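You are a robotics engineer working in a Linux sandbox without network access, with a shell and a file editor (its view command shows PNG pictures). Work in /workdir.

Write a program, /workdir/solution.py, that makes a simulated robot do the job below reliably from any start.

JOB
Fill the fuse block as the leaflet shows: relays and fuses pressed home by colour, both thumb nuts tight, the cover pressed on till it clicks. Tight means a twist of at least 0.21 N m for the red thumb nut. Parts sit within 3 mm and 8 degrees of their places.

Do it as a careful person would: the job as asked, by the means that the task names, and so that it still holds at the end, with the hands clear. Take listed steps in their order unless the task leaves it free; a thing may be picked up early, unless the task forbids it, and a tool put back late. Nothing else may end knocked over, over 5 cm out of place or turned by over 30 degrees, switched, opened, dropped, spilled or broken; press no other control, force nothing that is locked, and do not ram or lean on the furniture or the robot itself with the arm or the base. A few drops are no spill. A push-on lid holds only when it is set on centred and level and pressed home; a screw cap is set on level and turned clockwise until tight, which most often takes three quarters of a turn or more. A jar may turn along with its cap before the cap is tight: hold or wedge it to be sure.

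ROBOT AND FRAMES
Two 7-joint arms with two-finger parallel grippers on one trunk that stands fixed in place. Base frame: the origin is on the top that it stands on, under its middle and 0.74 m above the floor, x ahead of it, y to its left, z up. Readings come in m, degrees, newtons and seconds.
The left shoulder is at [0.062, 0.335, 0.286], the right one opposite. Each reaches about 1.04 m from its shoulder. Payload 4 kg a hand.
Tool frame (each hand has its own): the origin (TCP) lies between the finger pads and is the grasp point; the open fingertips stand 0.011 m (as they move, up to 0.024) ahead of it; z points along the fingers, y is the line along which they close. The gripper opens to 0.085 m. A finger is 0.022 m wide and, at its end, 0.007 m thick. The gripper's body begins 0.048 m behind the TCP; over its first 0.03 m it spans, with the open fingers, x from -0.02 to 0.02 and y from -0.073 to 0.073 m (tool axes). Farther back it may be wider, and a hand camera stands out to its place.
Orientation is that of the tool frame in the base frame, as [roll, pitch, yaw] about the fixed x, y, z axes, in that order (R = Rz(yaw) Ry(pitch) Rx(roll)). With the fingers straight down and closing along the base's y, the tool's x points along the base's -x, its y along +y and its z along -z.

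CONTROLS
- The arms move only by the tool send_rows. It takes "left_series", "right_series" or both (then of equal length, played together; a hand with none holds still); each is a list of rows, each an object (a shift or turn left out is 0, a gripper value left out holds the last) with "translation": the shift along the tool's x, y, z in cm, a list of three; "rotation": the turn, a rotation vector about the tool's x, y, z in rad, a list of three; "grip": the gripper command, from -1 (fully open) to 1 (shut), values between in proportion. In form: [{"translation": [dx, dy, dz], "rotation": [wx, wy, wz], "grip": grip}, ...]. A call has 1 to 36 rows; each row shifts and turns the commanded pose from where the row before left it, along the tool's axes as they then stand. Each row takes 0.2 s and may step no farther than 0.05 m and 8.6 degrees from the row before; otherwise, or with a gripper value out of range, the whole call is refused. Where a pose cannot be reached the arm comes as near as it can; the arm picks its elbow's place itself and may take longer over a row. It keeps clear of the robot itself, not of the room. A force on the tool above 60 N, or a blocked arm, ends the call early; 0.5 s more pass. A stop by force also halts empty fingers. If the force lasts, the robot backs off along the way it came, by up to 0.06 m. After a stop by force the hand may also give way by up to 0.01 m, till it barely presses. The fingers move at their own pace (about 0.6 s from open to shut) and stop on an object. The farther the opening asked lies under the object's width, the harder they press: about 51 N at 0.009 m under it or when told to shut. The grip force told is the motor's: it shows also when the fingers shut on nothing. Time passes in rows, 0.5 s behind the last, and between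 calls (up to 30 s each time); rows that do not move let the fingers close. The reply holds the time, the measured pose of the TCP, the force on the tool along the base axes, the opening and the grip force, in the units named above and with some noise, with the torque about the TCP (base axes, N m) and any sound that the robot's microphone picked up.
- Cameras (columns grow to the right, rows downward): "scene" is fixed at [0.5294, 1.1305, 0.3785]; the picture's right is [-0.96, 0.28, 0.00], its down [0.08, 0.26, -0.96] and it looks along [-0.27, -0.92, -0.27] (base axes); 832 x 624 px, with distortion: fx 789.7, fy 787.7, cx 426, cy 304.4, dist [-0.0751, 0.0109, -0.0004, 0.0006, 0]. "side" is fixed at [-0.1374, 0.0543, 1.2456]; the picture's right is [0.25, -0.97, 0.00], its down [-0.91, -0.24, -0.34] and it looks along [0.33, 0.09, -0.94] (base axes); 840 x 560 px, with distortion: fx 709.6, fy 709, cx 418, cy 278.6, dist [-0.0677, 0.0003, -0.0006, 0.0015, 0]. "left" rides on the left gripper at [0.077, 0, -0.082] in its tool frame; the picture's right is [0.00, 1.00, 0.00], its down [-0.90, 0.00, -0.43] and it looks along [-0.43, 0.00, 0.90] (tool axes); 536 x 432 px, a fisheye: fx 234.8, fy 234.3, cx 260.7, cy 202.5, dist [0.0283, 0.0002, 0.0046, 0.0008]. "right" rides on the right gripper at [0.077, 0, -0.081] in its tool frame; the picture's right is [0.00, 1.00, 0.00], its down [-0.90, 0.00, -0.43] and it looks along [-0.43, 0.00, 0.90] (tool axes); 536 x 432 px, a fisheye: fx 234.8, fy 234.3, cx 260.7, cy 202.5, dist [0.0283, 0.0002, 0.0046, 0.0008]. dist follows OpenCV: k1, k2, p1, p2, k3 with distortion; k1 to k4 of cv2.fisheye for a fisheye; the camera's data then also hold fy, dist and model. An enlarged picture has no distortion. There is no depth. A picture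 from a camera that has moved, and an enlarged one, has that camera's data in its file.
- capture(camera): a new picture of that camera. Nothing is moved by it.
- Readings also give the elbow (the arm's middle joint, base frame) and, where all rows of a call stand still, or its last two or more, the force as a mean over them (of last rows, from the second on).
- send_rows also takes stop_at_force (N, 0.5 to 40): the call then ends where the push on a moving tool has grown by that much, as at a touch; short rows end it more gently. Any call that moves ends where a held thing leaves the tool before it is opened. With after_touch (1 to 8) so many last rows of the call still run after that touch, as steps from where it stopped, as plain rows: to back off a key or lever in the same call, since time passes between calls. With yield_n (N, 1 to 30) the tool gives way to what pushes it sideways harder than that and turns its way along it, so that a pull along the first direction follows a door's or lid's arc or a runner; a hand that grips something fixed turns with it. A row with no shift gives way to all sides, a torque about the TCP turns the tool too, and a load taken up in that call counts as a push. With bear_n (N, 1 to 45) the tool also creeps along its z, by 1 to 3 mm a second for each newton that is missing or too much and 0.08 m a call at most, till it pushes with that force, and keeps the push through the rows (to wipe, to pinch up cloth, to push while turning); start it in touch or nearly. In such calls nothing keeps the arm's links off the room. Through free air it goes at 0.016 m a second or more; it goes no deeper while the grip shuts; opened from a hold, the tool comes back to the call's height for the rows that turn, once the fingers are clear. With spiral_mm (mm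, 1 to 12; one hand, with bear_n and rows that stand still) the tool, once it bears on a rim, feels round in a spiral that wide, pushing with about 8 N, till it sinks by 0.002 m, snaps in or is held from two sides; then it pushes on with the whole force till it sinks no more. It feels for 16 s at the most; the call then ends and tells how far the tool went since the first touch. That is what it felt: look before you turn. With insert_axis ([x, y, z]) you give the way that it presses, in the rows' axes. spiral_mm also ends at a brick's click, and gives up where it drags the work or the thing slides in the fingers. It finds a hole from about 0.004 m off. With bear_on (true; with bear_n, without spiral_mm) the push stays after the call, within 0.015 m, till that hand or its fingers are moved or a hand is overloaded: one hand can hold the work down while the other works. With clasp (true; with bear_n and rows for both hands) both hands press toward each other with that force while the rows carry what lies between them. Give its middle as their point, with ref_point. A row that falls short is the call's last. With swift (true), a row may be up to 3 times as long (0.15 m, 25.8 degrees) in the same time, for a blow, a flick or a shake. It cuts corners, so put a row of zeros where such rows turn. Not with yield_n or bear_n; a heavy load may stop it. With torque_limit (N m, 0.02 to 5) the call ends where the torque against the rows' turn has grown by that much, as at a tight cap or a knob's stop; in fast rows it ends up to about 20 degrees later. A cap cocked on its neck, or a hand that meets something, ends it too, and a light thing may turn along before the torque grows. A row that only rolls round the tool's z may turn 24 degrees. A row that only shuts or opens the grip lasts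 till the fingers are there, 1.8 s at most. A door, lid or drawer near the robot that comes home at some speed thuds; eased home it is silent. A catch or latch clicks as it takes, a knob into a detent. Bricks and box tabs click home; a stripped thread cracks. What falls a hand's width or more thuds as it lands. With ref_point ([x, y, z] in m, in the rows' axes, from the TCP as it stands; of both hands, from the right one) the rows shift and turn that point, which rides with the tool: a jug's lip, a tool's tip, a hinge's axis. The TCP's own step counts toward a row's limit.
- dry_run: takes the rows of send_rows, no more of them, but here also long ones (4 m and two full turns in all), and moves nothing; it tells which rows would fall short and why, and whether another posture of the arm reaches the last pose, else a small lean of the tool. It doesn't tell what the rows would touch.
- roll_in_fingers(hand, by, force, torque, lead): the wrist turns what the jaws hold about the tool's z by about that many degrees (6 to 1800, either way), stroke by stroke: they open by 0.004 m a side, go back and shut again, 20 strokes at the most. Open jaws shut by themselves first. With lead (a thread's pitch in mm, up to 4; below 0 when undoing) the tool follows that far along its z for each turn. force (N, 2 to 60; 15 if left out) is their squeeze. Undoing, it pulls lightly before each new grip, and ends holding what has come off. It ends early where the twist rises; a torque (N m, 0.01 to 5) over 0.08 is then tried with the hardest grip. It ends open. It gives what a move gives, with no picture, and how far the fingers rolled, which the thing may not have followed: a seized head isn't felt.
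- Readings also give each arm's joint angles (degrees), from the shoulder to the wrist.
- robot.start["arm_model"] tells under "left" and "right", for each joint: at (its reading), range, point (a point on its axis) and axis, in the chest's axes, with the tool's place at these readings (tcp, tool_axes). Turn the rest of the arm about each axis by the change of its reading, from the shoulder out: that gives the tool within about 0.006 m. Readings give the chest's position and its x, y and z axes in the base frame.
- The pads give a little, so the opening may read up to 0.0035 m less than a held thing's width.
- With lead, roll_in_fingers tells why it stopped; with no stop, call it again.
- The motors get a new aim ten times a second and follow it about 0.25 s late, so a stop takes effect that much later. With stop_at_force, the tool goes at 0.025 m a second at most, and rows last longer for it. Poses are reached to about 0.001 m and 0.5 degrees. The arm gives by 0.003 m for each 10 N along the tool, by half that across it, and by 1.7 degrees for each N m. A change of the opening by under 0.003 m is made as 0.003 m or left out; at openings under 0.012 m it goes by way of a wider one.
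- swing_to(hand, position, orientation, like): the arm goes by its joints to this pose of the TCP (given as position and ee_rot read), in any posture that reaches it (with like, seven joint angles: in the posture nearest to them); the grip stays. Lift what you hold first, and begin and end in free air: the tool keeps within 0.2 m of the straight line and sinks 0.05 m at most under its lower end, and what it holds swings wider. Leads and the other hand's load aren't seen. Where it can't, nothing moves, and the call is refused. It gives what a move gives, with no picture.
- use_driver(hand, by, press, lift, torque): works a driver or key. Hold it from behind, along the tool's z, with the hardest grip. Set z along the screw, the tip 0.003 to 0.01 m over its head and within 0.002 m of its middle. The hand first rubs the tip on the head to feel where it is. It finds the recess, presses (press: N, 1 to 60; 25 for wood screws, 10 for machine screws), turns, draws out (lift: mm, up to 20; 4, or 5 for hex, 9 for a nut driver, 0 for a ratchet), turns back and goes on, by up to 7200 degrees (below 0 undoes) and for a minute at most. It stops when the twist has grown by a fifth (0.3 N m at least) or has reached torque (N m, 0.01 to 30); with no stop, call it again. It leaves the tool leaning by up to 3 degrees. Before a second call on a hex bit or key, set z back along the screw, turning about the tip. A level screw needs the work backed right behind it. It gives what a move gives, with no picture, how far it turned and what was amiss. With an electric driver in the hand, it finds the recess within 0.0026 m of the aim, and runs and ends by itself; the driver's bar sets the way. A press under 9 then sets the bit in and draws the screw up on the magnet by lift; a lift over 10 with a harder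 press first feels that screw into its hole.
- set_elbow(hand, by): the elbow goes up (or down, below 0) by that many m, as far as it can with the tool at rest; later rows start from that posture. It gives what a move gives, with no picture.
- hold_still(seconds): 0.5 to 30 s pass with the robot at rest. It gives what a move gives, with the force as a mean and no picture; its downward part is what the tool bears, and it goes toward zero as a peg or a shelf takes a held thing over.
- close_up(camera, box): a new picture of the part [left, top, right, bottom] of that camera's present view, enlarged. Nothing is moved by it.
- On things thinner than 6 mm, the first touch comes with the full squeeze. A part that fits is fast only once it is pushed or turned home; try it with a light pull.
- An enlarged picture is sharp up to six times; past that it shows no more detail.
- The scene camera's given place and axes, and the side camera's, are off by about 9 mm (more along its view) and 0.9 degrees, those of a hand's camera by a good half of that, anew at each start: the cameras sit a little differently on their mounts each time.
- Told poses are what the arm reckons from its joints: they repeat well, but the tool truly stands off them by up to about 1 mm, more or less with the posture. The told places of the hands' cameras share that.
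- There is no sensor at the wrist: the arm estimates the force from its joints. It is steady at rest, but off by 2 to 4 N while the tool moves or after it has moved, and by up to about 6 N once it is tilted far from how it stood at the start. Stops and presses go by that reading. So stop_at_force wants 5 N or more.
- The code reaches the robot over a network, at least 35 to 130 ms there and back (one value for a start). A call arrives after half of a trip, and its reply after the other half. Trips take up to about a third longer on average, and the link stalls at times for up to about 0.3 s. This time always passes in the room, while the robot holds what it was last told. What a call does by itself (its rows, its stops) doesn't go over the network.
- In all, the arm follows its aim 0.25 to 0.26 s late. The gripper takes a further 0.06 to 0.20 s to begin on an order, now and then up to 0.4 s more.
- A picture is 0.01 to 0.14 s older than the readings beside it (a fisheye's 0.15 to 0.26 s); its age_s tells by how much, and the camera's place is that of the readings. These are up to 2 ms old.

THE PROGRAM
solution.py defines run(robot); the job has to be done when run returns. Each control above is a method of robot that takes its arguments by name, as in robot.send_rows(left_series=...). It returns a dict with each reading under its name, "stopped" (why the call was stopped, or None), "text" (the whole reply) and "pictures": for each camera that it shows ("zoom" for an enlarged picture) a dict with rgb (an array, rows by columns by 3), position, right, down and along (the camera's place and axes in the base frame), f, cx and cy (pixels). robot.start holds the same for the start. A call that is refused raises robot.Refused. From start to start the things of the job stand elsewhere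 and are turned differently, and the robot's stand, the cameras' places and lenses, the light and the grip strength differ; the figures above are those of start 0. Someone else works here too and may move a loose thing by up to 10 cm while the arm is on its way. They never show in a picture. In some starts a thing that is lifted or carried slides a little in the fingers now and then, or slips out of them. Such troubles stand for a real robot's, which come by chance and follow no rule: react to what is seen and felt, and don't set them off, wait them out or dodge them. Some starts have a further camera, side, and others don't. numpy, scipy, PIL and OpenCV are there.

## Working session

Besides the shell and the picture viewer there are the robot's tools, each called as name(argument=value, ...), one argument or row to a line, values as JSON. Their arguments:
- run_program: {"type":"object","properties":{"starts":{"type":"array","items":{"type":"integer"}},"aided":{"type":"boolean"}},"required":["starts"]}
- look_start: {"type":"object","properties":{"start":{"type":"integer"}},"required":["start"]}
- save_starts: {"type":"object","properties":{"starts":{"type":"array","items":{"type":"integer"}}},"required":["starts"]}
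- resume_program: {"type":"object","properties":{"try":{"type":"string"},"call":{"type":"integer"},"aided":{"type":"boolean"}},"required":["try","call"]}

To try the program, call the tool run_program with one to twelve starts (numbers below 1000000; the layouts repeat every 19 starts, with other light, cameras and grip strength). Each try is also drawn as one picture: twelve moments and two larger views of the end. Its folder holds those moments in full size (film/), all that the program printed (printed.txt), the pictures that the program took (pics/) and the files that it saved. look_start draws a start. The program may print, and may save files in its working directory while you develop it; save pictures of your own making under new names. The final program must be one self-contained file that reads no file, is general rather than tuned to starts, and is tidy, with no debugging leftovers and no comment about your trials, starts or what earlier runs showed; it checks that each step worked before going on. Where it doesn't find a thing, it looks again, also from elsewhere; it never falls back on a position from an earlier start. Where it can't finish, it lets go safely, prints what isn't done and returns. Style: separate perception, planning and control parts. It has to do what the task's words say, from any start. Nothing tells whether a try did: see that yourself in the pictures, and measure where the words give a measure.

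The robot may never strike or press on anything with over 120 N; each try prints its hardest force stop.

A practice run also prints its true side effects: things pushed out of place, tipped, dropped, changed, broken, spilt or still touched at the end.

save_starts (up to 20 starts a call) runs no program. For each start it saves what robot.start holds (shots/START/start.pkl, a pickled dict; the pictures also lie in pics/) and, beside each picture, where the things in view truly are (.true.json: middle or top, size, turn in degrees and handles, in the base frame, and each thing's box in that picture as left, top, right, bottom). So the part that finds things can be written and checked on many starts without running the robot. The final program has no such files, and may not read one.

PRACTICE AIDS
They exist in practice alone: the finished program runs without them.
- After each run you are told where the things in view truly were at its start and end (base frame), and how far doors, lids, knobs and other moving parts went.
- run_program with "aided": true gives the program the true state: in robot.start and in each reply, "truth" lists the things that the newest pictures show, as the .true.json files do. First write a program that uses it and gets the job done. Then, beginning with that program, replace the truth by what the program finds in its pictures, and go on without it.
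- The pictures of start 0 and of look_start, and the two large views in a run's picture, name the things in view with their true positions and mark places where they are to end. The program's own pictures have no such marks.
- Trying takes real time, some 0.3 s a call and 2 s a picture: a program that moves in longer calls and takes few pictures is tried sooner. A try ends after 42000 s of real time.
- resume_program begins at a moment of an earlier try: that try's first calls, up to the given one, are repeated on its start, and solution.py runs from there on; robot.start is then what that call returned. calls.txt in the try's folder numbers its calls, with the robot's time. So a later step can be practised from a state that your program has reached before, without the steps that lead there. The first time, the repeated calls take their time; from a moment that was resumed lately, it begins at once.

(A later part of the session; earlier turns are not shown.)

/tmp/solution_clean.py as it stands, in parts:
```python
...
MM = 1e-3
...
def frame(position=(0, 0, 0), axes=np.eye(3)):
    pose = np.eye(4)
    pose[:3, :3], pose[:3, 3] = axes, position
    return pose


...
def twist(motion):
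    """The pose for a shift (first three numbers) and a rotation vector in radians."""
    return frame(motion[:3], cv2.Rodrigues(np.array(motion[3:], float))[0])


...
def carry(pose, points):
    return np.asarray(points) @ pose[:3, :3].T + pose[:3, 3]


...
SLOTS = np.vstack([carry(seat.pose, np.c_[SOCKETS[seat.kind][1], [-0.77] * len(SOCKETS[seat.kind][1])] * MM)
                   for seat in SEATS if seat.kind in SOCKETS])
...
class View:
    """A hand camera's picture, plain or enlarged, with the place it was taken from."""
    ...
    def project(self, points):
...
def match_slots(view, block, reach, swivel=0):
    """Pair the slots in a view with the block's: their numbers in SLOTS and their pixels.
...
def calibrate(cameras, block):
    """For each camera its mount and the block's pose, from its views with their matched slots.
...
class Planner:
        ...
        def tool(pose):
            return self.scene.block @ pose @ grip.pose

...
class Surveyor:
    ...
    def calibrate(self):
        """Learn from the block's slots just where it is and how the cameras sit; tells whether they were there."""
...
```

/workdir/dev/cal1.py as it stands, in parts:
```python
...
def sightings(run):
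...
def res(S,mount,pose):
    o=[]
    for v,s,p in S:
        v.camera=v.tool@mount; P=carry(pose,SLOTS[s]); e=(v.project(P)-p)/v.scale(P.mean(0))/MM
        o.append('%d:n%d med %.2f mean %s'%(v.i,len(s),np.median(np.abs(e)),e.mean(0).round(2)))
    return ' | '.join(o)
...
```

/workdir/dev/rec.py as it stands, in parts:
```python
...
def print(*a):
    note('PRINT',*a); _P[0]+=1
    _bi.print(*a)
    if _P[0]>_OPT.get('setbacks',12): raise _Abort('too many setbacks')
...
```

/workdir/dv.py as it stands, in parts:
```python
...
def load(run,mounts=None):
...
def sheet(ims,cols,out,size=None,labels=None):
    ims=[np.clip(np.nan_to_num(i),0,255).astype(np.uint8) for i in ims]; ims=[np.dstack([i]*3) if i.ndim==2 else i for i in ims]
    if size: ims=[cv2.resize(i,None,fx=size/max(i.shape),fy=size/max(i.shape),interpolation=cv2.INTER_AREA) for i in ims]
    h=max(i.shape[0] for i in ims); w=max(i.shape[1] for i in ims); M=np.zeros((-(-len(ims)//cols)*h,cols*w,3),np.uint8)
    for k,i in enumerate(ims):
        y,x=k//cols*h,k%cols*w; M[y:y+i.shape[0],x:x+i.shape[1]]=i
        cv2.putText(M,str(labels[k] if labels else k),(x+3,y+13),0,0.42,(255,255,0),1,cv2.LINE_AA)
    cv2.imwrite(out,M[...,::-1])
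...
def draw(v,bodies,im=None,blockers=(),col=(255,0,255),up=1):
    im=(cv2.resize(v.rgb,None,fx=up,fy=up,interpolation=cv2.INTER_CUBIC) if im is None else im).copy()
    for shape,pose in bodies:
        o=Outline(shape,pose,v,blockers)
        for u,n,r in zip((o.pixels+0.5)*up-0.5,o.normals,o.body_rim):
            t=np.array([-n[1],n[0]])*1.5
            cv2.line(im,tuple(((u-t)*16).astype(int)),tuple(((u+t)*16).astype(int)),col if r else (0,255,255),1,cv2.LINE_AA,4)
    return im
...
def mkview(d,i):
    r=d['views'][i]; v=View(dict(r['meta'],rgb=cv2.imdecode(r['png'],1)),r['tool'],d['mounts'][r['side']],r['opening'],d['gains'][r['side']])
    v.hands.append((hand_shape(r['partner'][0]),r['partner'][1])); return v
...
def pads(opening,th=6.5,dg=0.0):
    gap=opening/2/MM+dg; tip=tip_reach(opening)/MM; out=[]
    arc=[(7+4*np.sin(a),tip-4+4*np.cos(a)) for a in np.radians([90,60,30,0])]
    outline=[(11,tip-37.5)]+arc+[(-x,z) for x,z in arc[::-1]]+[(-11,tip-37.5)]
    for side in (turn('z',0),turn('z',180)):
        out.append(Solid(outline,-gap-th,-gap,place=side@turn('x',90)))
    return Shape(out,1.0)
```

resume_program(
  try="054_start212",
  call=40,
  aided=true,
)

```text
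start 212: the program crashed; ended at 86 s after 1 calls; force stops 0; side effects: none; picture: runs/055_start212/film.png
truly, at the start (base frame, m): main fuse middle [0.333, -0.156, 0.028], turned -90.0 degrees; black plug-in relay middle [0.383, -0.072, 0.025], turned -90.0 degrees; grey plug-in relay middle [0.417, 0.085, 0.014], turned 153.0 degrees; green plug-in relay middle [0.383, -0.12, 0.025], turned -90.0 degrees; black plug-in relay middle [0.383, -0.168, 0.025], turned -90.0 degrees; grey plug-in relay middle [0.383, -0.024, 0.025], turned -90.0 degrees; orange maxi fuse middle [0.325, -0.056, 0.023], turned -90.0 degrees; blue maxi fuse middle [0.325, 0.028, 0.023], turned -90.0 degrees; green maxi fuse middle [0.325, -0.098, 0.023], turned -90.0 degrees; red maxi fuse middle [0.325, -0.014, 0.023], turned -90.0 degrees; red blade fuse middle [0.269, -0.055, 0.021], turned -90.0 degrees; blue blade fuse middle [0.137, 0.128, 0.002], turned -174.0 degrees; beige blade fuse middle [0.09, -0.099, 0.002], turned 114.0 degrees; yellow blade fuse middle [0.131, 0.036, 0.002], turned 21.0 degrees; blue blade fuse middle [0.196, -0.113, 0.002], turned 176.0 degrees; green blade fuse middle [0.174, -0.018, 0.002], turned -175.0 degrees
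truly, at the end (base frame, m): main fuse middle [0.333, -0.156, 0.028], turned -90.0 degrees; black plug-in relay middle [0.383, -0.072, 0.025], turned -90.0 degrees; grey plug-in relay middle [0.417, 0.085, 0.014], turned 153.0 degrees; green plug-in relay middle [0.383, -0.12, 0.025], turned -90.0 degrees; black plug-in relay middle [0.383, -0.168, 0.025], turned -90.0 degrees; grey plug-in relay middle [0.383, -0.024, 0.025], turned -90.0 degrees; orange maxi fuse middle [0.325, -0.056, 0.023], turned -90.0 degrees; blue maxi fuse middle [0.325, 0.028, 0.023], turned -90.0 degrees; green maxi fuse middle [0.325, -0.098, 0.023], turned -90.0 degrees; red maxi fuse middle [0.325, -0.014, 0.023], turned -90.0 degrees; red blade fuse middle [0.269, -0.055, 0.021], turned -90.0 degrees; blue blade fuse middle [0.137, 0.128, 0.002], turned -174.0 degrees; beige blade fuse middle [0.09, -0.099, 0.002], turned 114.0 degrees; yellow blade fuse middle [0.131, 0.036, 0.002], turned 21.0 degrees; blue blade fuse middle [0.196, -0.113, 0.002], turned 176.0 degrees; green blade fuse middle [0.174, -0.018, 0.002], turned -175.0 degrees
start 85.3 [0.2761, 0.2885, 0.1926] [-164.6, 33.2, -85.3] [58.1, 34.8, -20.9, 95.4, 44.6, 19.9, 160.3] [0.2, -0.2, 1.1] None
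Traceback (most recent call last):
  File "solution.py", line 7, in run
    show('start',robot.start); pic('after swing')
                               ~~~^^^^^^^^^^^^^^^
  File "solution.py", line 6, in pic
    r=robot.close_up(camera='right',box=[74,0,448,374]); show(tag,r); out.append((tag,r['pictures']['zoom'],r['right_position'],r['right_ee_rot']))
                                                         ~~~~^^^^^^^
  File "solution.py", line 4, in show
    def show(tag,r): print(tag,r['t'],r['right_position'],r['right_ee_rot'],r['right_joint angles'],r['right_force'],r['stopped'])
                               ~^^^^^
KeyError: 't'
```

```bash
cd /workdir && cat > solution.py <<'E'
import numpy as np, pickle
def run(robot):
    out=[]; last=[robot.start]
    def show(tag,r): last[0]=r; print(tag,r['t'],r['right_position'],r['right_ee_rot'],r['right_joint angles'],r['right_force'],r['stopped'])
    def pic(tag):
        r=robot.close_up(camera='right',box=[100,0,420,320]); out.append((tag,r['pictures']['zoom'],last[0]['right_position'],last[0]['right_ee_rot']))
    show('start',robot.start); pic('after swing')
    show('hold',robot.hold_still(seconds=0.5)); pic('after hold')
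    show('hold',robot.hold_still(seconds=1.0)); pic('after hold')
    for k in range(3):
        show('rows',robot.send_rows(right_series=[{'translation':[0,0,0]}]*2)); pic('after rows')
    show('hold',robot.hold_still(seconds=1.0)); pic('after hold')
    pickle.dump(out,open('out.pkl','wb'))
E
```

```text
(no output)
```

resume_program(
  try="054_start212",
  call=40,
  aided=true,
)

```text
start 212: the program ran to its end; ended at 94 s after 13 calls; force stops 0; side effects: none; picture: runs/056_start212/film.png
truly, at the start (base frame, m): main fuse middle [0.333, -0.156, 0.028], turned -90.0 degrees; black plug-in relay middle [0.383, -0.072, 0.025], turned -90.0 degrees; grey plug-in relay middle [0.417, 0.085, 0.014], turned 153.0 degrees; green plug-in relay middle [0.383, -0.12, 0.025], turned -90.0 degrees; black plug-in relay middle [0.383, -0.168, 0.025], turned -90.0 degrees; grey plug-in relay middle [0.383, -0.024, 0.025], turned -90.0 degrees; orange maxi fuse middle [0.325, -0.056, 0.023], turned -90.0 degrees; blue maxi fuse middle [0.325, 0.028, 0.023], turned -90.0 degrees; green maxi fuse middle [0.325, -0.098, 0.023], turned -90.0 degrees; red maxi fuse middle [0.325, -0.014, 0.023], turned -90.0 degrees; red blade fuse middle [0.269, -0.055, 0.021], turned -90.0 degrees; blue blade fuse middle [0.137, 0.128, 0.002], turned -174.0 degrees; beige blade fuse middle [0.09, -0.099, 0.002], turned 114.0 degrees; yellow blade fuse middle [0.131, 0.036, 0.002], turned 21.0 degrees; blue blade fuse middle [0.196, -0.113, 0.002], turned 176.0 degrees; green blade fuse middle [0.174, -0.018, 0.002], turned -175.0 degrees
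truly, at the end (base frame, m): main fuse middle [0.333, -0.156, 0.028], turned -90.0 degrees; black plug-in relay middle [0.383, -0.072, 0.025], turned -90.0 degrees; grey plug-in relay middle [0.417, 0.085, 0.014], turned 153.0 degrees; green plug-in relay middle [0.383, -0.12, 0.025], turned -90.0 degrees; black plug-in relay middle [0.383, -0.168, 0.025], turned -90.0 degrees; grey plug-in relay middle [0.383, -0.024, 0.025], turned -90.0 degrees; orange maxi fuse middle [0.325, -0.056, 0.023], turned -90.0 degrees; blue maxi fuse middle [0.325, 0.028, 0.023], turned -90.0 degrees; green maxi fuse middle [0.325, -0.098, 0.023], turned -90.0 degrees; red maxi fuse middle [0.325, -0.014, 0.023], turned -90.0 degrees; red blade fuse middle [0.269, -0.055, 0.021], turned -90.0 degrees; blue blade fuse middle [0.137, 0.128, 0.002], turned -174.0 degrees; beige blade fuse middle [0.09, -0.099, 0.002], turned 114.0 degrees; yellow blade fuse middle [0.131, 0.036, 0.002], turned 21.0 degrees; blue blade fuse middle [0.196, -0.113, 0.002], turned 176.0 degrees; green blade fuse middle [0.174, -0.018, 0.002], turned -175.0 degrees
start 85.3 [0.2761, 0.2885, 0.1926] [-164.6, 33.2, -85.3] [58.1, 34.8, -20.9, 95.4, 44.6, 19.9, 160.3] [0.2, -0.2, 1.1] None
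hold 86.7 [0.2765, 0.2886, 0.1924] [-164.7, 33.2, -85.4] [58.0, 34.9, -20.9, 95.4, 44.5, 20.0, 160.3] [0.3, -0.1, 1.0] None
hold 88.4 [0.2765, 0.2886, 0.1924] [-164.7, 33.2, -85.4] [58.0, 34.9, -20.9, 95.4, 44.5, 20.0, 160.3] [0.3, 0.0, 1.0] None
rows 89.6 [0.2765, 0.2886, 0.1924] [-164.7, 33.2, -85.4] [58.0, 34.9, -20.9, 95.4, 44.5, 20.0, 160.3] [0.2, -0.1, 1.1] None
rows 90.7 [0.2765, 0.2886, 0.1924] [-164.7, 33.2, -85.4] [58.0, 34.9, -20.9, 95.4, 44.5, 20.0, 160.3] [0.3, 0.0, 1.2] None
rows 91.8 [0.2765, 0.2886, 0.1924] [-164.7, 33.2, -85.4] [58.0, 34.9, -20.9, 95.4, 44.5, 20.0, 160.3] [0.3, 0.0, 1.1] None
hold 93.5 [0.2764, 0.2886, 0.1924] [-164.7, 33.2, -85.4] [58.0, 34.9, -20.9, 95.4, 44.5, 20.0, 160.3] [0.3, -0.1, 1.1] None
```

```bash
cd /workdir && cp /tmp/solution_clean.py solution.py && ./py - <<'E'
import sys; sys.path.insert(0,'dev')
from cal1 import *
S,block,d=sightings('054')
P=calibrate([S['left'],[s for k,s in enumerate(S['right']) if k!=2]],block)
for tag,z,p,e in pickle.load(open('runs/056_start212/out.pkl','rb')):
    v=View(z,frame(p,Rotation.from_euler('xyz',e,degrees=True).as_matrix()),P[1][0],0.085); v.i=0
    s,px=match_slots(v,P[1][1],8*MM); print(tag,res([(v,s,px)],*P[1]))
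v,s,p=S['right'][2]; v.camera=v.tool@P[1][0]
X=carry(P[1][1],SLOTS[s])
f=lambda x:((lambda:None)() or (setattr(v,'camera',v.tool@twist(x*[MM,MM,MM,.01,.01,.01])@P[1][0]) or (v.project(X)-p).ravel()))
r=least_squares(f,np.zeros(6)); print('tool motion',r.x[:3],np.degrees(r.x[3:]*.01),np.std(r.fun))
print(d['start']['arm_model']['right'])
E
```

```text
after swing 0:n28 med 2.27 mean [-2.55  2.03]
after hold 0:n27 med 2.16 mean [-2.46  1.98]
after hold 0:n29 med 2.15 mean [-2.42  1.98]
after rows 0:n29 med 2.16 mean [-2.46  1.99]
after rows 0:n27 med 2.18 mean [-2.41  2.03]
after rows 0:n28 med 2.08 mean [-2.33  1.9 ]
after hold 0:n27 med 2.30 mean [-2.51  1.93]
tool motion [-2.12 -1.57  1.7 ] [ 0.3   0.37 -0.08] 0.2048207631373662
{'at': [107.36, -36.49, 73.14, 98.09, 34.87, 93.01, 143.77], 'range': [[-175.0, 175.0], [-126.0, 126.0], [-175.0, 175.0], [2.0, 145.0], [-175.0, 175.0], [-117.0, 117.0], [-175.0, 175.0]], 'point': [[0.06, -0.33, -0.1283], [0.0651, -0.3284, 0.0], [0.1085, -0.4459, 0.1692], [0.1426, -0.5612, 0.342], [0.3083, -0.4355, 0.3576], [0.3941, -0.3736, 0.3637], [0.3949, -0.3733, 0.1963]], 'axis': [[0.0, 0.0, 1.0], [-0.9545, -0.2983, 0.0], [-0.1774, 0.5676, -0.804], [-0.5064, 0.6478, 0.5691], [-0.8105, -0.5829, -0.0577], [-0.5838, 0.8119, -0.0021], [-0.0054, -0.0013, 1.0]], 'slides': [False, False, False, False, False, False, False], 'tcp': [0.3956, -0.3731, 0.0542], 'tool_axes': [[-0.9999, 0.009, -0.0054], [0.009, 1.0, 0.0014], [0.0054, 0.0013, -1.0]]}
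```

```bash
cd /workdir && grep -E 'pick_for|held|PRINT|lowered|look_at|line_up' runs/054_start212/log.txt | cut -c1-150 | sed 's/^#[0-9]* t[0-9]* //' | head -120
```

```text
v17 pick_for == teal main fuse (125 A): right fit at [ 0.335 -0.155  0.028] q0.80 up 1.00 lean 0 gripcost 0.3 
v20       held err [-0.4 -3.5 -0. ] tilt 0/0
v20 line_up 125 A right lean 0 block None
v20 lowered [0.8 0.8 0.4]
v21 look_at teal main fuse off [-0.1  0.2  2.1] ang 2.2 q 0.90
v21 pick_for == red thumb nut (inner stud): left fit at [ 0.293 -0.23   0.009] q0.97 up 1.00 lean 0 gripcost 0.7 
v24 line_up inner stud left lean 0 block [0.1 0.1 0. ]
v24 lowered [0.6 0.3 8.1]
v25 look_at red thumb nut off [-0.2  0.   0.5] ang 1.3 q 0.90
v25 pick_for == red thumb nut (outer stud): left fit at [ 0.186 -0.206  0.009] q0.93 up 1.00 lean 0 gripcost 0.7 
v28 line_up outer stud left lean 0 block None
v28 lowered [0.3 0.4 8.1]
v29 look_at red thumb nut off [-0.2  0.2  0.8] ang 1.2 q 0.92
v29 pick_for == black relay (MAIN): left fit at [ 0.385 -0.071  0.031] q0.91 up 1.00 lean 0 gripcost 0.2 
v32       held err [ 0.2 -0.3  0.9] tilt 0/2
v32 line_up MAIN left lean 0 block [0.4 0.2 0. ]
v32 lowered [ 0.1 -0.2  7.1]
v33 look_at black relay off [ 0.2  0.5 -0.9] ang 1.1 q 0.95
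v33 pick_for == grey relay (FUEL): left fit at [ 0.383 -0.024  0.03 ] q0.90 up 1.00 lean 0 gripcost 0.2 
v36       held err [-0.2 -0.8  0.4] tilt 0/2
v36 line_up FUEL left lean 0 block [0.4 0.2 0. ]
v36 lowered [ 0.2 -0.2  7.3]
v37 look_at grey relay off [0.1 0.4 0.1] ang 2.6 q 0.93
v37 pick_for == green relay (FAN): left fit at [ 0.383 -0.12   0.03 ] q0.91 up 1.00 lean 0 gripcost 0.2 
v40       held err [0.3 0.  0.6] tilt 0/2
v40 line_up FAN left lean 0 block [0.2 0.2 0. ]
v40 lowered [ 0.2 -0.1  7. ]
v41 look_at green relay off [ 0.   0.3 -0.8] ang 1.2 q 0.96
v41 pick_for == black relay (START): left fit at [ 0.383 -0.169  0.03 ] q0.92 up 1.00 lean 0 gripcost 0.2 cpu 2.2
v44       held err [ 0.  -0.4  0.6] tilt 0/0
v44 line_up START left lean 0 block [0.1 0.  0. ]
v44 lowered [-0.1  0.6  6.6]
v45 look_at black relay off [ 0.1  0.4 -0.3] ang 0.6 q 0.96
v45 pick_for == grey relay (SPARK): right pass at [0.423 0.083 0.014] q0.78 up -0.00 lean 0 gripcost 0.2 cpu 2.6
v46 PRINT grey relay (SPARK): the part is not where it seemed to be
v47 pick_for == grey relay (SPARK): left pass at [0.465 0.039 0.014] q0.87 up -0.00 lean 0 gripcost 0.1 cpu 2.4
v51       held err [-0.6 -0.1  1. ] tilt 47/46
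v53       held err [-2.2  0.3  2.5] tilt 47/51
v54       held err [-5.9 -2.4  4.8] tilt 3/3
v54 line_up SPARK right lean 0 block None
v56       held err [-1.6  3.2  0.1] tilt 43/44
v57       held err [-5.5 -3.1  3. ] tilt 1/3
v57 line_up SPARK right lean 1 block None
v57 lowered [-0.3  0.5  8.5]
v58 look_at grey relay off [-0.   0.4  9.7] ang 2.6 q 0.85
v58 PRINT grey relay (SPARK): the grey relay is not home
v59 pick_for == grey relay (SPARK): right fit at [0.361 0.144 0.07 ] q0.87 up 1.00 lean 3 gripcost 0.2 cpu 2.3
v62       held err [-4.2 -2.   1.1] tilt 2/1
v62 line_up SPARK right lean 0 block None
v62 lowered [ 0.3  0.  10. ]
v62     send_rows right bear_n=10 spiral_mm=4 F [1.1, -0.6, 0.8] w 0.028 the right tool went since the first touch: [0.0007, -0.0021, -0.005
v62 lowered [ 1.6 -1.7  4.9]
v63 look_at grey relay off [ 0.6 -0.2  0. ] ang 1.6 q 0.94
v63 pick_for == orange maxi fuse (40 A): right fit at [ 0.325 -0.056  0.029] q0.87 up 1.00 lean 10 gripcost 3.6 
v66       held err [-2.6  2.1  2.3] tilt 2/0
v66 line_up 40 A right lean 10 block [ 1.3 -0.6  0. ]
v66 lowered [ 0.4  1.1 10.3]
v66     send_rows right bear_n=10 spiral_mm=4 F [0.3, 1.1, 1.5] w 0.0088 the right tool went since the first touch: [-0.0033, -0.0033, -0.0
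v66 lowered [-1.8 -0.8  4.4]
v67 look_at orange maxi fuse off [0.2 0.3 0.9] ang 0.6 q 0.97
v67 pick_for == blue maxi fuse (60 A): right fit at [0.326 0.028 0.029] q0.98 up 1.00 lean 0 gripcost 0.2 
v70       held err [-1.8  2.3  2.2] tilt 2/1
v70 line_up 60 A right lean 0 block [ 0.9 -0.1  0. ]
v70 lowered [ 0.7  1.3 11.1]
v70     send_rows right bear_n=10 spiral_mm=4 F [1.5, -0.3, 1.6] w 0.0088 the right tool went since the first touch: [-0.0029, -0.0026, -0.
v70 lowered [-1.5 -0.5  3.6]
v71 look_at blue maxi fuse off [ 0.1 -0.1 -0. ] ang 0.8 q 0.90
v71 pick_for == green maxi fuse (30 A): right fit at [ 0.327 -0.101  0.029] q0.92 up 1.00 lean 0 gripcost 0.2 
v73     swing_to right F [1.1, -1.4, 1.0] w 0.0 stopped (right hand): the held thing left the tool; the commanded pose is now the measured 
v73 PRINT green maxi fuse (30 A): the right arm was stopped: stopped (right hand): the held thing left the tool; the commanded pose is now 
v75 pick_for == green maxi fuse (30 A): left pass at [0.376 0.07  0.011] q0.88 up -1.00 lean 0 gripcost 0.3 
v79       held err [ 2.1  0.2 -1.3] tilt 92/92
v81       held err [ 2.6  0.3 -2.8] tilt 92/90
v82       held err [-4.6 -3.9  7.1] tilt 1/1
v82 line_up 30 A right lean 0 block [1.9 0.9 0. ]
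v84       held err [ 3.7 -5.7 -0.2] tilt 45/45
v85       held err [ 6.  -3.9  2.4] tilt 1/15
v85 line_up 30 A right lean 1 block [1.9 1.  0. ]
v87       held err [ 4.  -5.8  0.5] tilt 45/45
v88       held err [ 6.1 -4.9  1.6] tilt 0/16
v88 line_up 30 A right lean 1 block [2.3 1.1 0. ]
v90       held err [ 3.6 -6.1  0. ] tilt 45/45
v91       held err [ 1.  -4.8  0.6] tilt 1/2
v91 line_up 30 A right lean 0 block [2.  0.9 0. ]
v93       held err [ 3.5 -6.1 -0.6] tilt 45/45
v94       held err [ 1.9 -4.3 -0.6] tilt 1/2
v94 line_up 30 A right lean 1 block [1.9 0.7 0. ]
v96       held err [ 3.  -6.1 -0.3] tilt 45/45
v97       held err [ 7.9 -5.1  3.8] tilt 0/17
v97 line_up 30 A right lean 1 block [2.1 1.1 0. ]
v99       held err [ 3.9 -7.  -0.4] tilt 45/45
v99 PRINT green maxi fuse (30 A): the green maxi fuse does not stay put in the fingers
v101 pick_for == green maxi fuse (30 A): left pass at [ 0.461 -0.093  0.004] q0.92 up 0.02 lean 0 gripcost 0.3 
v105       held err [-2.2  0.6  5.2] tilt 43/46
v107       held err [-2.9  0.6  4.6] tilt 43/51
v108       held err [ 4.4 -3.   0.7] tilt 4/15
v108 line_up 30 A right lean 0 block [1.8 0.7 0. ]
v110       held err [ 2.1 -4.4 -0.1] tilt 42/45
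v111       held err [ 7.2 -4.3  4.2] tilt 1/19
v111 line_up 30 A right lean 0 block [2.  1.1 0. ]
v113       held err [ 3.2 -5.7  0.2] tilt 45/45
v114       held err [ 7.5 -4.9  3.5] tilt 1/19
v114 line_up 30 A right lean 1 block [2.  0.7 0. ]
v116       held err [ 2.7 -5.3  0.1] tilt 45/45
v117       held err [ 1.4 -3.6 -0.6] tilt 1/13
v117 line_up 30 A right lean 1 block [1.7 0.9 0. ]
v119       held err [ 2.1 -5.   0.4] tilt 45/46
v120       held err [ 0.6 -3.5  0.6] tilt 1/13
v120 line_up 30 A right lean 1 block [1.7 0.8 0. ]
v122       held err [ 2.8 -4.6  0.4] tilt 45/46
v123       held err [ 6.8 -3.5  3.7] tilt 1/19
v123 line_up 30 A right lean 1 block [1.8 0.9 0. ]
v125       held err [ 2.9 -5.2  0.4] tilt 45/46
v125 PRINT green maxi fuse (30 A): the green maxi fuse does not stay put in the fingers
v127 pick_for == green maxi fuse (30 A): left pass at [ 0.466 -0.073  0.004] q0.94 up 0.01 lean 0 gripcost 0.3 
v131       held err [-0.7  0.3  1.3] tilt 44/52
v133       held err [-0.7  0.3  1.2] tilt 44/53
v134       held err [-1.4 -3.9  3.2] tilt 1/1
v134 line_up 30 A right lean 0 block [1.9 0.9 0. ]
v134 lowered [0.4 1.5 2.6]
```

```bash
cd /workdir && cat src/74_fitting.py src/80_job.py; sed -n 1,215p src/72_handling.py
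```

```text
# ======================================================================================
# Control: putting parts into their seats
# ======================================================================================

NUT_TORQUE = 0.3    # N m; tight is 0.21
NUT_PITCH = 1.25    # mm
HOME = 3 * MM       # how far over its seat a part may seem to be when it is home
PUSHES = (12, 20, 27, 33, 39, 45, 51)   # N
FEELING_OFFSETS = [(0, 0), (1.7, 0), (-1.7, 0), (0, 1.7), (0, -1.7)]    # mm


class Fitter:
    """Sets the part in a hand into its seat, makes it fast and checks that it is."""

    def __init__(self, scene, planner, mover, handler):
        self.scene, self.planner, self.mover, self.handler = scene, planner, mover, handler

    def fill(self, seat):
        if self.scene.on_stud(self.scene.loose_for(seat)[0], seat):
            self.tighten_again(seat)
        else:
            self.fit(self.handler.fetch(seat), seat)

    def fit(self, arm, seat):
        misses = 0
        for _ in range(6):
            pose = self.hover(arm, seat)
            with arm.reaching_in(upward(arm.aim)):
                goal = self.line_up(arm, seat, pose)
                clicks = arm.link.clicks
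                if goal is not None and (self.feel_in if seat.kind is BLADE else self.lower_in)(arm, goal):
                    part = replace(arm.load, pose=goal)
                    fast = self.make_fast(arm, goal, clicks)
                    arm.let_go(arm.load_width + RELEASE)
                    break
            misses += goal is not None
            if misses == 3:
                self.planner.tried.append(tool_for(arm, goal, 0))
                raise Setback(f'the {arm.load} does not go in')
            if seat.kind is not COVER:
                self.handler.inspect(arm)
        else:
            raise Setback(f'the {arm.load} does not stay put in the fingers')
        self.confirm(arm, seat, part, fast)

    def hover(self, arm, seat):
        """Carry the part over its seat; returns the pose on the block that it is to end in."""
        pose, _ = self.planner.seating(arm, seat, arm.load_grip)
        if pose is None:
            raise Setback(f'the {arm.side} arm cannot seat the {arm.load} as it is held')
        try:
            self.mover.go(stance(arm, tool_for(arm, arm.block @ pose, HOVER)))
        except Setback:
            self.planner.tried.append(tool_for(arm, arm.block @ pose, 0))
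            raise
        check_hold(arm)
        return pose

    def line_up(self, arm, seat, pose):
        """See the part and its seat in one view. Returns the pose to end in; None if the part has slid."""
        goal = arm.block @ pose
        arm.slide(tool_for(arm, goal, seat.kind.engage + 12 * MM), 0.02, rest=2)
        view, unmoved = measure_load(arm, [arm], 0.11)
        in_front = [part.body for part in (arm.load_in_place, *self.scene.fitted.values())]
        block = local_block(view, arm.block, goal[:3, 3], in_front)
        note('line_up', seat.label, arm.side, 'lean %.0f' % np.degrees(np.arccos(min(1, -arm.pose[2, 2]))), 'block', None if block is None else ((block - arm.block)[:3, 3] / MM).round(1))
        return first_of(block, arm.block) @ pose if unmoved else None

    @staticmethod
    def lower_in(arm, goal):
        """Lower a part into its seat, if need be feeling round for it. Tells whether it went in."""
        engage = arm.load.kind.engage
        arm.slide(tool_for(arm, goal, engage + 3 * MM), 4 * MM, rest=1, stop_at_force=TOUCH)
        for options in ({}, {'spiral_mm': 4}):
            arm.bear(10, 1.8, **options)
            check_hold(arm)
            note('lowered', ((arm.load_in_place.pose - goal)[:3, 3] / MM).round(1))
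            if (arm.load_in_place.pose - goal)[2, 3] < engage - 2.5 * MM:
                return True
        return False

    @staticmethod
    def feel_in(arm, goal):
        """Try a short-pinned fuse at and around its seat: the contacts yield to a push, the socket's top does not."""
        engage, clicks = arm.load.kind.engage, arm.link.clicks
        for offset in FEELING_OFFSETS:
            place = goal @ shift(*np.array(offset) * MM)
            arm.slide(tool_for(arm, place, engage + 3 * MM), 4 * MM, rest=1, stop_at_force=TOUCH)
            arm.follow([tool_for(arm, place, engage + 0.5 * MM)] * 2)
            sunk = arm.press((4, 12, 20))
            check_hold(arm)
            note('felt', offset, 'sunk %.1f' % (sunk / MM), ((arm.load_in_place.pose - goal)[:3, 3] / MM).round(1))
            if sunk > 0.9 * MM or arm.link.clicks > clicks:
                return True
            arm.follow([shift(z=4 * MM) @ arm.aim])
        return False

    def make_fast(self, arm, goal, clicks):
        """Tighten a nut, or press a push fit until it has clicked and lies flush. Tells whether it is fast."""
        if arm.load.kind is MAIN:
            return True
        if arm.load.kind is NUT:
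            return self.tighten(arm, goal)
        arm.press(PUSHES if arm.link.clicks == clicks else PUSHES[:3])
        return arm.link.clicks > clicks

    @staticmethod
    def tighten(arm, goal):
        """Screw a nut on, going down with it after each round of strokes. Tells whether it is tight."""
        start, travel, turns = arm.pose[:3, 3], (arm.load_in_place.pose - goal)[2, 3] - MM, 0.0
        with contextlib.suppress(Setback):
            for _ in range(6):
                degrees, tight = arm.roll(1800, NUT_TORQUE, NUT_PITCH)
                note('rolled', degrees, (arm.pose[:3, 3] - start) / MM)
                if tight or not degrees:
                    return tight
                turns += degrees / 360
                arm.grip(arm.load_width + 2 * RELEASE)
                lower = start - min(turns * NUT_PITCH * MM, max(travel, 0)) * UP
                arm.slide(frame(lower, arm.aim[:3, :3]), 4 * MM, rest=1, stop_at_force=TOUCH)
        return False

    def tighten_again(self, seat):
        """Take a new grip on a nut that is on its stud but not yet tight."""
        pick = self.handler.approach(seat)
        arm, goal = pick.arm, pick.arm.block @ seat.pose
        with arm.reaching_in(UP):
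            arm.slide(pick.drawn_back(25 * MM), 0.02)
            self.handler.close_in(arm, pick.drawn_back(12 * MM), pick.part, pick.grip)
            tight = self.tighten(arm, goal)
            arm.let_go(arm.load_width + RELEASE)
        self.scene.loose.remove(pick.part)
        self.confirm(arm, seat, replace(pick.part, pose=goal), tight)

    def confirm(self, arm, seat, part, fast):
        """Look whether a part that has been let go is home. Of a push fit, a click tells more than the picture."""
        seen = self.look_at(arm, part)
        if seat.kind in (MAIN, NUT):
            home = fast and is_home(seen, part)
        elif fast:
            home = True
            if not is_home(seen, part):
                self.press_top(arm, part, 0)
        else:
            home = seen is not None and any(self.press_top(arm, replace(part, pose=seen), along) for along in (0, 0.33, -0.33))
        if not home:
            self.scene.loose += [] if seen is None else [replace(part, pose=seen)]
            raise Setback(f'the {part} is not home')
        self.scene.fitted[seat] = part

    def look_at(self, arm, part):
        """The pose in which a part stands in its seat, or None if it is not there."""
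        shape, bodies, views = part.kind.shape, self.scene.bodies(), [close_look(arm, part, 0.08)]
        poses = [fit_pose(shape, shift(z=lift) @ part.pose, views, (0.5, 0.5, 2, 3, 3, 1), bodies)
                 for lift in np.arange(0, part.kind.engage, 2.5 * MM)]
        pose, quality = best_of(shape, poses, views, bodies)
        note('look_at', part, 'off', ((pose - part.pose)[:3, 3] / MM).round(1), 'ang %.1f q %.2f' % (gap_between(pose, part.pose)[1], quality))
        return pose if quality > 0.5 else None

    @staticmethod
    def press_top(arm, part, along):
        """Press with the shut fingertips on a part's top, some share of its length off the middle. Tells whether it clicked."""
        top, clicks = carry(part.pose, [along * part.kind.size[0], 0, part.kind.shape.high[2]]), arm.link.clicks
        lower_end = np.clip(-arm.aim[2, 0] / 0.1, -1, 1) * (PAD_WIDTH / 2 - 2 * MM)
        touching = frame(top, arm.aim[:3, :3]) @ shift(x=-lower_end, z=-tip_reach(0))
        arm.grip(0)
        with arm.reaching_in(upward(touching)):
            arm.slide(above(touching, 15 * MM), 0.02)
            arm.follow(straight(arm.aim, touching, 4 * MM) + [touching], stop_at_force=TOUCH)
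            arm.press((5, *PUSHES))
        return arm.link.clicks > clicks


def is_home(seen, part):
    return seen is not None and (seen - part.pose)[2, 3] < HOME


def tool_for(arm, goal, height):
    """The tool's pose with the part in the hand at some height over a goal."""
    return shift(z=height) @ goal @ invert(arm.load.pose)
# ======================================================================================
# The job
# ======================================================================================

POOR_DATA = (ArithmeticError, LookupError, ValueError, cv2.error)   # what a picture that shows too little may lead to


class Job:
    """Fills the seats in the leaflet's order, trying each again after a setback."""
    ATTEMPTS = 6

    def __init__(self, robot):
        self.link = Link(robot)
        self.arms = left, right = Arm(self.link, 'left'), Arm(self.link, 'right')
        left.partner, right.partner = right, left
        self.scene = Scene([(TRUNK, UPRIGHT), *((ARM_BASE, shift(*arm.chain.shoulder[:2])) for arm in self.arms)])
        self.mover, self.planner = Mover(self.arms, self.scene), Planner(self.arms, self.scene)
        self.surveyor = Surveyor(self.arms, self.scene, self.mover)
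        self.handler = Handler(self.scene, self.planner, self.mover, self.surveyor)
        self.fitter = Fitter(self.scene, self.planner, self.mover, self.handler)

    def do(self):
        if self.persist('survey', self.surveyor.begin):
            for _, step in itertools.groupby(SEATS, key=lambda seat: seat.kind):
                for seat in filter(self.is_due, list(step) * 2):
                    self.persist(str(seat), functools.partial(self.fill, seat))
                    self.persist(str(seat), functools.partial(self.empty_hands, seat))
        self.persist('hands', self.clear_hands)
        undone = [str(seat) for seat in SEATS if seat not in self.scene.fitted]
        print('Not done: ' + ', '.join(undone) if undone else 'The fuse block is filled and covered.')

    def is_due(self, seat):
        return seat not in self.scene.fitted and all(other in self.scene.fitted for other in beneath(seat))

    def persist(self, label, step):
        """Tells whether a step worked out in one of its attempts."""
        for _ in range(self.ATTEMPTS):
            try:
                step()
                return True
            except (Setback, *POOR_DATA) as setback:
                note('TRACE', _tb.format_exc() if not isinstance(setback, Setback) else '')
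                print(f'{label}: {setback}')
                self.surveyor.in_doubt = True
        return False

    def fill(self, seat):
        trouble_spot = self.link.busy.pose[:3, 3]
        self.empty_hands(seat)
        if self.surveyor.find(seat, trouble_spot):
            self.fitter.fill(seat)
        else:
            print(f'{seat}: no such part is to be seen')

    def empty_hands(self, seat):
        for arm in self.arms:
            if arm.holding:
                self.handler.set_down(arm, seat)
            arm.load = None

    def clear_hands(self):
        for arm in self.arms:
            self.mover.go(arm.home)


def beneath(seat):
    """The seats that have to be filled before a seat can be."""
    return [other for other in SEATS[:SEATS.index(seat)] if seat.kind is COVER or seat.kind is NUT and other.kind is MAIN]


def run(robot):
    Job(robot).do()
# ======================================================================================
# Control: taking parts up, passing them on and setting them down
# ======================================================================================

TOUCH = 14      # the force at which a careful approach stops
DRAGGING = 8    # the force with which a fingertip presses on a part that it drags
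STEADYING = 40  # and on the tray, to hold it down
PULLING = 19    # the force with which a wedged part is drawn out


class Handler:
    """Brings a part into a hand, in a grip with which it can be fitted."""

    def __init__(self, scene, planner, mover, surveyor):
        self.scene, self.planner, self.mover, self.surveyor = scene, planner, mover, surveyor

    def fetch(self, seat):
        """Returns the arm that then holds the part for a seat."""
        for _ in range(4):
            pick = self.approach(seat)
            if pick.purpose == 'drag':
                self.drag(pick)
                continue
            self.take_up(pick)
            if pick.purpose == 'fit':
                return pick.arm
            if pick.purpose == 'pass':
                self.hand_over(pick.arm, seat)
                return pick.arm.partner
            self.set_down(pick.arm, seat)
        raise Setback('the part does not come to lie where it can be gripped')

    def approach(self, seat):
        """Hover over a part for the seat until a close look agrees with the plan."""
        for _ in range(4):
            if not self.scene.loose_for(seat):
                raise Setback('the part has been lost from sight')
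            pick = self.planner.pick_for(seat)
            if pick is None:
                self.surveyor.look_again(self.scene.loose_for(seat)[0])
                raise Setback('the fingers find no room at the part')
            arm, planned = pick.arm, pick.pose
            arm.grip(pick.grip.opening)
            self.mover.go(stance(arm, pick.drawn_back(HOVER)))
            arm.settle()
            self.surveyor.take_in(close_look(arm, pick.part, 0.13), pick.part)
            if pick.part not in self.scene.loose_for(seat):
                raise Setback('the part is not where it seemed to be')
            pick = self.planner.adjusted(pick, planned)
            if pick and is_near(pick.pose, planned):
                return pick
        raise Setback('the part does not lie as it seemed to')

    def drag(self, pick):
        """Press on a part with the shut fingers, draw it into the open and look where it has come to."""
        arm, (way, _) = pick.arm, self.planner.drag_way(pick, self.planner.drag_ways(pick.part))
        if way is None:
            raise Setback(f'there is no way to drag the {pick.part} clear')
        with arm.reaching_in(pick.way_out):
            arm.slide(pick.drawn_back(12 * MM), 0.02)
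            arm.slide(pick.pose, 4 * MM, rest=1, stop_at_force=TOUCH)
            pressing = arm.chain.sag(arm.joints, -DRAGGING * UP) @ shift(z=-0.5 * MM) @ pick.pose
            arm.follow([pressing] * 2 + straight(pressing, frame(way) @ pressing, 4 * MM))
        pick.part.pose, pick.part.views = frame(way) @ pick.part.pose, []
        arm.grip(0.04)
        self.surveyor.take_in(close_look(arm, pick.part, 0.13), pick.part)

    def take_up(self, pick):
        arm, part, planned = pick.arm, pick.part, pick.pose
        with arm.reaching_in(pick.way_out):
            arm.slide(pick.drawn_back(25 * MM), 0.02, rest=2)
            if refit(part, close_look(arm, part, 0.06), self.scene, closely=True) is False:
                self.scene.loose.remove(part)
                raise Setback(f'the {part} is no longer where it was')
            pick = self.planner.adjusted(pick, planned) or pick
            if not is_near(pick.pose, planned):
                raise Setback(f'the {part} does not lie as it seemed to')
            self.scene.loose.remove(part)
            self.close_in(arm, pick.drawn_back(12 * MM), part, pick.grip)
            if self.scene.is_wedged(part):
                self.pull_free(pick)
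        check_hold(arm)

    def pull_free(self, pick):
        """Ease a gripped part out of the tray with a steady pull; let go if it does not come."""
        arm = pick.arm
        try:
            with self.holding_tray(pick):
                start, joints = arm.aim, arm.joints
                for _ in range(120):
                    arm.push_down(start, joints, -PULLING)
                    note('   pull', (arm.pose - start)[:3, 3] / MM, arm.read('force'), arm.opening, arm.partner.read('force'))
                    check_hold(arm)
                    if (arm.pose - start)[2, 3] > pick.part.kind.engage + 5 * MM:
                        break
                arm.slide(pick.drawn_back(30 * MM), 4 * MM, rest=2)
        except Setback:
            arm.follow(straight(arm.aim, pick.drawn_back(5 * MM), 3 * MM), stop_at_force=TOUCH)
            arm.let_go(pick.grip.opening)
            raise

    @contextlib.contextmanager
    def holding_tray(self, pick):
        """Meanwhile the other hand holds the tray down beside a pick."""
        arm, (pose, _) = pick.arm.partner, self.planner.steadying(pick)
        if pose is None:
            raise Setback('the other hand finds no room to hold the tray down')
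        arm.grip(0)
        self.mover.go(stance(arm, backed(pose, HOVER)), alone=False)
        with arm.reaching_in(-pose[:3, 2]):
            arm.slide(backed(pose, 12 * MM), 0.02)
            arm.slide(pose, 4 * MM, rest=1, stop_at_force=TOUCH)
            arm.push_down(pose, arm.joints, STEADYING)
            yield

    @staticmethod
    def close_in(arm, standoff, part, grip):
        """Go from a pose just short of a part to a grip on it, and shut the jaws."""
        arm.slide(standoff, 7 * MM)
        arm.slide(part.pose @ grip.pose, 4 * MM, rest=1, stop_at_force=TOUCH)
        arm.grip(0)
        note('shut', arm.side, 'w %.1f for %.1f' % (arm.opening / MM, grip.width / MM))
        width = np.clip(arm.opening, part.kind.size.min(), grip.width) if grip.rough else grip.width
        if abs(arm.opening - width) > 2.5 * MM:
            arm.grip(max(grip.opening, arm.opening + 4 * MM))
            raise Setback(f'the {arm.side} hand did not get hold of the {part}')
        arm.load, arm.load_width = replace(part, pose=invert(arm.pose) @ part.pose, views=[]), width
        arm.load.pose = between_pads(arm.load)

    def hand_over(self, giver, seat):
        taker, ways = giver.partner, self.planner.fitting_ways(seat)[giver.partner]
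        for _ in range(3):
            offer, grip = self.planner.meeting(giver, giver.load_grip, ways)
            self.mover.go(stance(giver, offer @ giver.load_grip.pose))
            check_hold(giver)
            taker.grip(grip.opening)
            planned = giver.load_in_place.pose @ grip.pose
            self.mover.go(stance(taker, backed(planned, HOVER)), alone=False)
            taker.settle()
            measure_load(giver, (giver, taker))
            with taker.reaching_in(-planned[:3, 2]):
                if self.take_over(giver, ways, planned):
                    return check_hold(taker)
        raise Setback('the hands do not come together')

    def take_over(self, giver, ways, planned):
        """Tells whether the other hand took the part from a hand, with its tool near a planned pose."""
        taker = giver.partner
        for last_look in (False, True):
            part, grip = giver.load_in_place, self.planner.taking(giver, ways, planned)
            if grip is None:
                return False
            if not last_look:
                taker.slide(backed(part.pose @ grip.pose, 25 * MM), 0.02, rest=2)
                measure_load(giver, (giver, taker))
        self.close_in(taker, backed(part.pose @ grip.pose, 10 * MM), part, grip)
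        giver.let_go(giver.load_grip.opening)
        giver.withdraw(-giver.aim[:3, 2], HOVER)
        return True

    def inspect(self, arm):
        """Show the part in a hand to the other one's camera, to learn just how it lies in the fingers."""
        showing, looking = self.planner.showing(arm)
        self.mover.go(stance(arm, showing))
        check_hold(arm)
        self.mover.go(stance(arm.partner, looking), alone=False)
        arm.partner.settle()
        measure_load(arm, (arm, arm.partner))

    def set_down(self, arm, seat):
        """Lay the part in a hand on the bare bench, and look how it has come to rest."""
        place = self.planner.resting_place(arm, seat)
        self.mover.go(stance(arm, place.drawn_back(HOVER)))
        check_hold(arm)
        with arm.reaching_in(place.way_out):
            arm.slide(place.drawn_back(15 * MM), 0.02)
            arm.follow(straight(arm.aim, place.pose, 3 * MM), stop_at_force=TOUCH)
            arm.let_go(place.grip.opening)
        self.scene.loose.append(place.part)
        self.surveyor.take_in(close_look(arm, place.part, 0.13), place.part)


def is_near(pose, planned):
    distance, angle = gap_between(pose, planned)
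    return distance < 8 * MM and angle < 15


def check_hold(arm):
    if not arm.holding:
        raise Setback(f'the {arm.load} has slipped out of the {arm.side} hand')


def close_look(arm, part, width):
    """A view of a part's body, at least that wide."""
    return arm.close_view(part.middle, max(width, 2.6 * min(part.kind.shape.radius, 0.09)))


def measure_load(arm, onlookers, width=0.06):
    """Look with the cameras of some arms how a part lies in a hand.

    Returns the last view, and whether the part still lay as it was thought to.
    """
    check_hold(arm)
    part = arm.load_in_place
    views = [close_look(onlooker, part, width) for onlooker in onlookers]
    pose, quality = fit_held(part, arm.pose, views)
    note('measure_load', arm.side, len(views), 'moved', (carry(invert(arm.pose), replace(part, pose=pose).middle) - arm.load.middle) / MM, 'ang %.1f q %.2f' % (gap_between(pose, part.pose)[1], quality))
    if quality < 0.5 and len(views) > 1:
        raise Setback(f'it is not to be seen how the {part} lies in the fingers')
    if part.kind is RELAY:
        pose = first_of(stripe_turned(replace(part, pose=pose), views[-1]), pose)
    moved = np.linalg.norm(carry(pose, part.kind.shape.middle) - part.middle)
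    if quality > 0.5:
        arm.load.pose = invert(arm.pose) @ pose
    return views[-1], quality > 0.5 and moved < 1.6 * MM and gap_between(pose, part.pose)[1] < 5
```

```bash
cd /workdir && cat src/22_hand.py; sed -n 1,102p src/40_kin.py; ./py - <<'E'
import sys; sys.path.insert(0,'dev')
from cal1 import *
S,block,d=sightings('054')
P3=calibrate([S['left'],[s for k,s in enumerate(S['right']) if k!=2]],block)
ims=[];lab=[]
for i in (20,66,70,32):
    for name,m in (('4',None),('3',P3[1][0])):
        v=mkview(d,i)
        if m is not None and d['views'][i]['side']=='right': v.camera=v.tool@m
        ims.append(draw(v,[(pads(d['views'][i]['opening']),v.tool)])); lab.append(f"{i} {d['views'][i]['side']} {name}")
sheet(ims,4,'/tmp/v.png',labels=lab,size=480)
E
```

```text
def tip_reach(opening):
    """How far the fingertips stand ahead of the tool's origin."""
    return np.sqrt(0.0571 ** 2 - (opening / 2 - 0.0049) ** 2) - 0.0325


def hand_shape(opening):
    return hand_shape_in_steps(round(opening / (0.5 * MM)))


@functools.cache
def hand_shape_in_steps(half_millimetres):
    """The gripper, its camera and the wrist in the tool's frame."""
    gap = half_millimetres / 4
    tip = tip_reach(2 * gap * MM) / MM
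    solids = [box(40, 80, -95, -48), disc(84, -170, -80), disc(92, -355, -170),
              box(42, 46, -118, -76, 79), box(50, 92, -178, -132, 62), box(24, 50, -128, -78, -48)]
    for side in (turn('z', 0), turn('z', 180)):
        sideways = side @ frame(axes=np.array([[0, 0, 1], [1, 0, 0], [0, 1, 0]]))
        knuckle = [(gap, tip - 40), (12, -62), (45, -75), (min(gap + 55, 73), tip - 88), (gap + 28, tip - 40)]
        solids += [box(22, 7, tip - 37.5, tip, y=gap + 3.5, place=side),
                   box(15, 7, tip - 42, tip - 6, y=gap + 10, place=side),
                   Solid(knuckle, -19.5, 19.5, place=sideways)]
    return Shape(solids, 4)
# ======================================================================================
# Planning: the arms' postures
# ======================================================================================

class Chain:
    """One arm as a chain of seven joint axes. Joint angles are in degrees."""
    JOINT_GIVE = np.array([1, 1, 1, 1, 2, 2, 2]) * 0.053    # degrees for each N m
    TOOL_GIVE = np.array([0.17, 0.17, 0.35]) * MM           # for each N, along the tool's axes

    def __init__(self, model, chest):
        self.at = np.array(model['at'])
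        self.low, self.high = np.array(model['range']).T
        self.points = carry(chest, model['point'])
        self.axes = unit(np.array(model['axis']) @ chest[:3, :3].T)
        tool_axes = Rotation.from_matrix(np.array(model['tool_axes']).T).as_matrix()
        self.tool = chest @ frame(model['tcp'], tool_axes)
        self.crosses = [np.cross(np.eye(3), axis) for axis in self.axes]
        self.stretched, points, axes = self.forward(np.zeros(7))
        self.signs = np.sign(axes[range(7), [2, 1, 2, 1, 2, 1, 2]])
        self.shoulder = np.r_[points[0, :2], points[1, 2]]
        self.links = np.diff([*points[1::2, 2], self.stretched[2, 3]])

    def forward(self, joints):
        """The tool's pose, and a point and the axis of each joint."""
        axes_now, origin = np.eye(3), np.zeros(3)
        points, axes = np.empty((7, 3)), np.empty((7, 3))
        for i, angle in enumerate(np.radians(joints - self.at)):
            cross = self.crosses[i]
            points[i], axes[i] = axes_now @ self.points[i] + origin, axes_now @ self.axes[i]
            axes_now = axes_now @ (np.eye(3) + np.sin(angle) * cross
                                   + (1 - np.cos(angle)) * cross @ cross)
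            origin = points[i] - axes_now @ self.points[i]
        return frame(origin, axes_now) @ self.tool, points, axes

    def rough_postures(self, pose, swivel):
        """The postures of an arm without side offsets, for a given third joint angle."""
        upper, fore, hand = self.links
        wrist = pose[:3, 3] - pose[:3, 2] * hand - self.shoulder
        bend = (wrist @ wrist - upper ** 2 - fore ** 2) / (2 * upper * fore)
        if abs(bend) > 1:
            return []
        elbow = np.arccos(bend)
        a, b, c = carry(turn('z', swivel), [fore * np.sin(elbow), 0, upper + fore * bend])
        if abs(wrist[2]) > np.hypot(a, c):
            return []
        lift = np.arccos(wrist[2] / np.hypot(a, c)) - np.arctan2(a, c)
        pan = np.arctan2(wrist[1], wrist[0]) - np.arctan2(b, a * np.cos(lift) + c * np.sin(lift))
        pan, lift, elbow = np.degrees([pan, lift, elbow])
        forearm = turn('z', pan) @ turn('y', lift) @ turn('z', swivel) @ turn('y', elbow)
        rest = forearm[:3, :3].T @ pose[:3, :3] @ self.stretched[:3, :3].T
        roll, pitch, spin = np.degrees([np.arctan2(rest[1, 2], rest[0, 2]),
                                        np.arccos(np.clip(rest[2, 2], -1, 1)),
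                                        np.arctan2(rest[2, 1], -rest[2, 0])])
        return [(np.array([pan, lift, swivel, elbow, *wrist_joints]) * self.signs + 180) % 360 - 180
                for wrist_joints in ((roll, pitch, spin), (roll + 180, -pitch, spin + 180))]

    def polish(self, joints, pose):
        """The nearby posture that reaches the pose exactly, or None."""
        for _ in range(6):
            now, points, axes = self.forward(joints)
            error = np.r_[pose[:3, 3] - now[:3, 3], now[:3, :3] @ rotation_of(invert(now) @ pose)]
            if np.abs(error).max() < 3e-4:
                return joints
            jacobian = np.vstack([np.cross(axes, now[:3, 3] - points).T, axes.T])
            joints = joints + np.degrees(
                jacobian.T @ np.linalg.solve(jacobian @ jacobian.T + 1e-5 * np.eye(6), error))
        return None

    def strain(self, joints):
        """How awkward a posture is: near a joint's end or a singularity, twisted or far across."""
        room = np.minimum(joints - self.low, self.high - joints)
        if room.min() < 3:
            return np.inf
        return (np.sum(np.maximum(0, 16 - room) ** 2) / 20 + abs(joints[2]) / 12
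                + max(0, 25 - abs(joints[5])) / 5 + max(0, 30 - joints[3]) / 5
                + 4 * (joints[5] < 0) + max(0, joints[0] - 60) / 6)

    def posture(self, pose):
        """The easiest posture for a tool pose and its strain; (None, inf) out of reach."""
        found = []
        for swivels in ((0,), (-20, 20, -40, 40, -60, 60)):
            found += [q for swivel in swivels for q in self.rough_postures(pose, swivel)]
            found.sort(key=self.strain)
            if not found or self.strain(found[0]) < 2:
                break
        joints = self.polish(found[0], pose) if found else None
        if joints is None or self.strain(joints) == np.inf:
            return None, np.inf
        return joints, self.strain(joints)

    def sag(self, joints, force):
        """How a force on the fingertips moves the tool, as a motion in the base frame."""
        tool, points, axes = self.forward(joints)
        torques = np.cross(axes, carry(tool, [0, 0, 0.03]) - points) @ force
        bent = self.forward(joints + self.JOINT_GIVE * torques)[0]
        return bent @ frame(self.TOOL_GIVE * (force @ tool[:3, :3])) @ invert(tool)

    def spine(self, joints):
        """Points along the arm from its shoulder to its gripper."""
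        tool, points, _ = self.forward(joints)
        corners = [*points[1::2], carry(tool, [0, 0, -0.14])]
        return np.vstack([np.linspace(a, b, 9) for a, b in zip(corners, corners[1:])])
```

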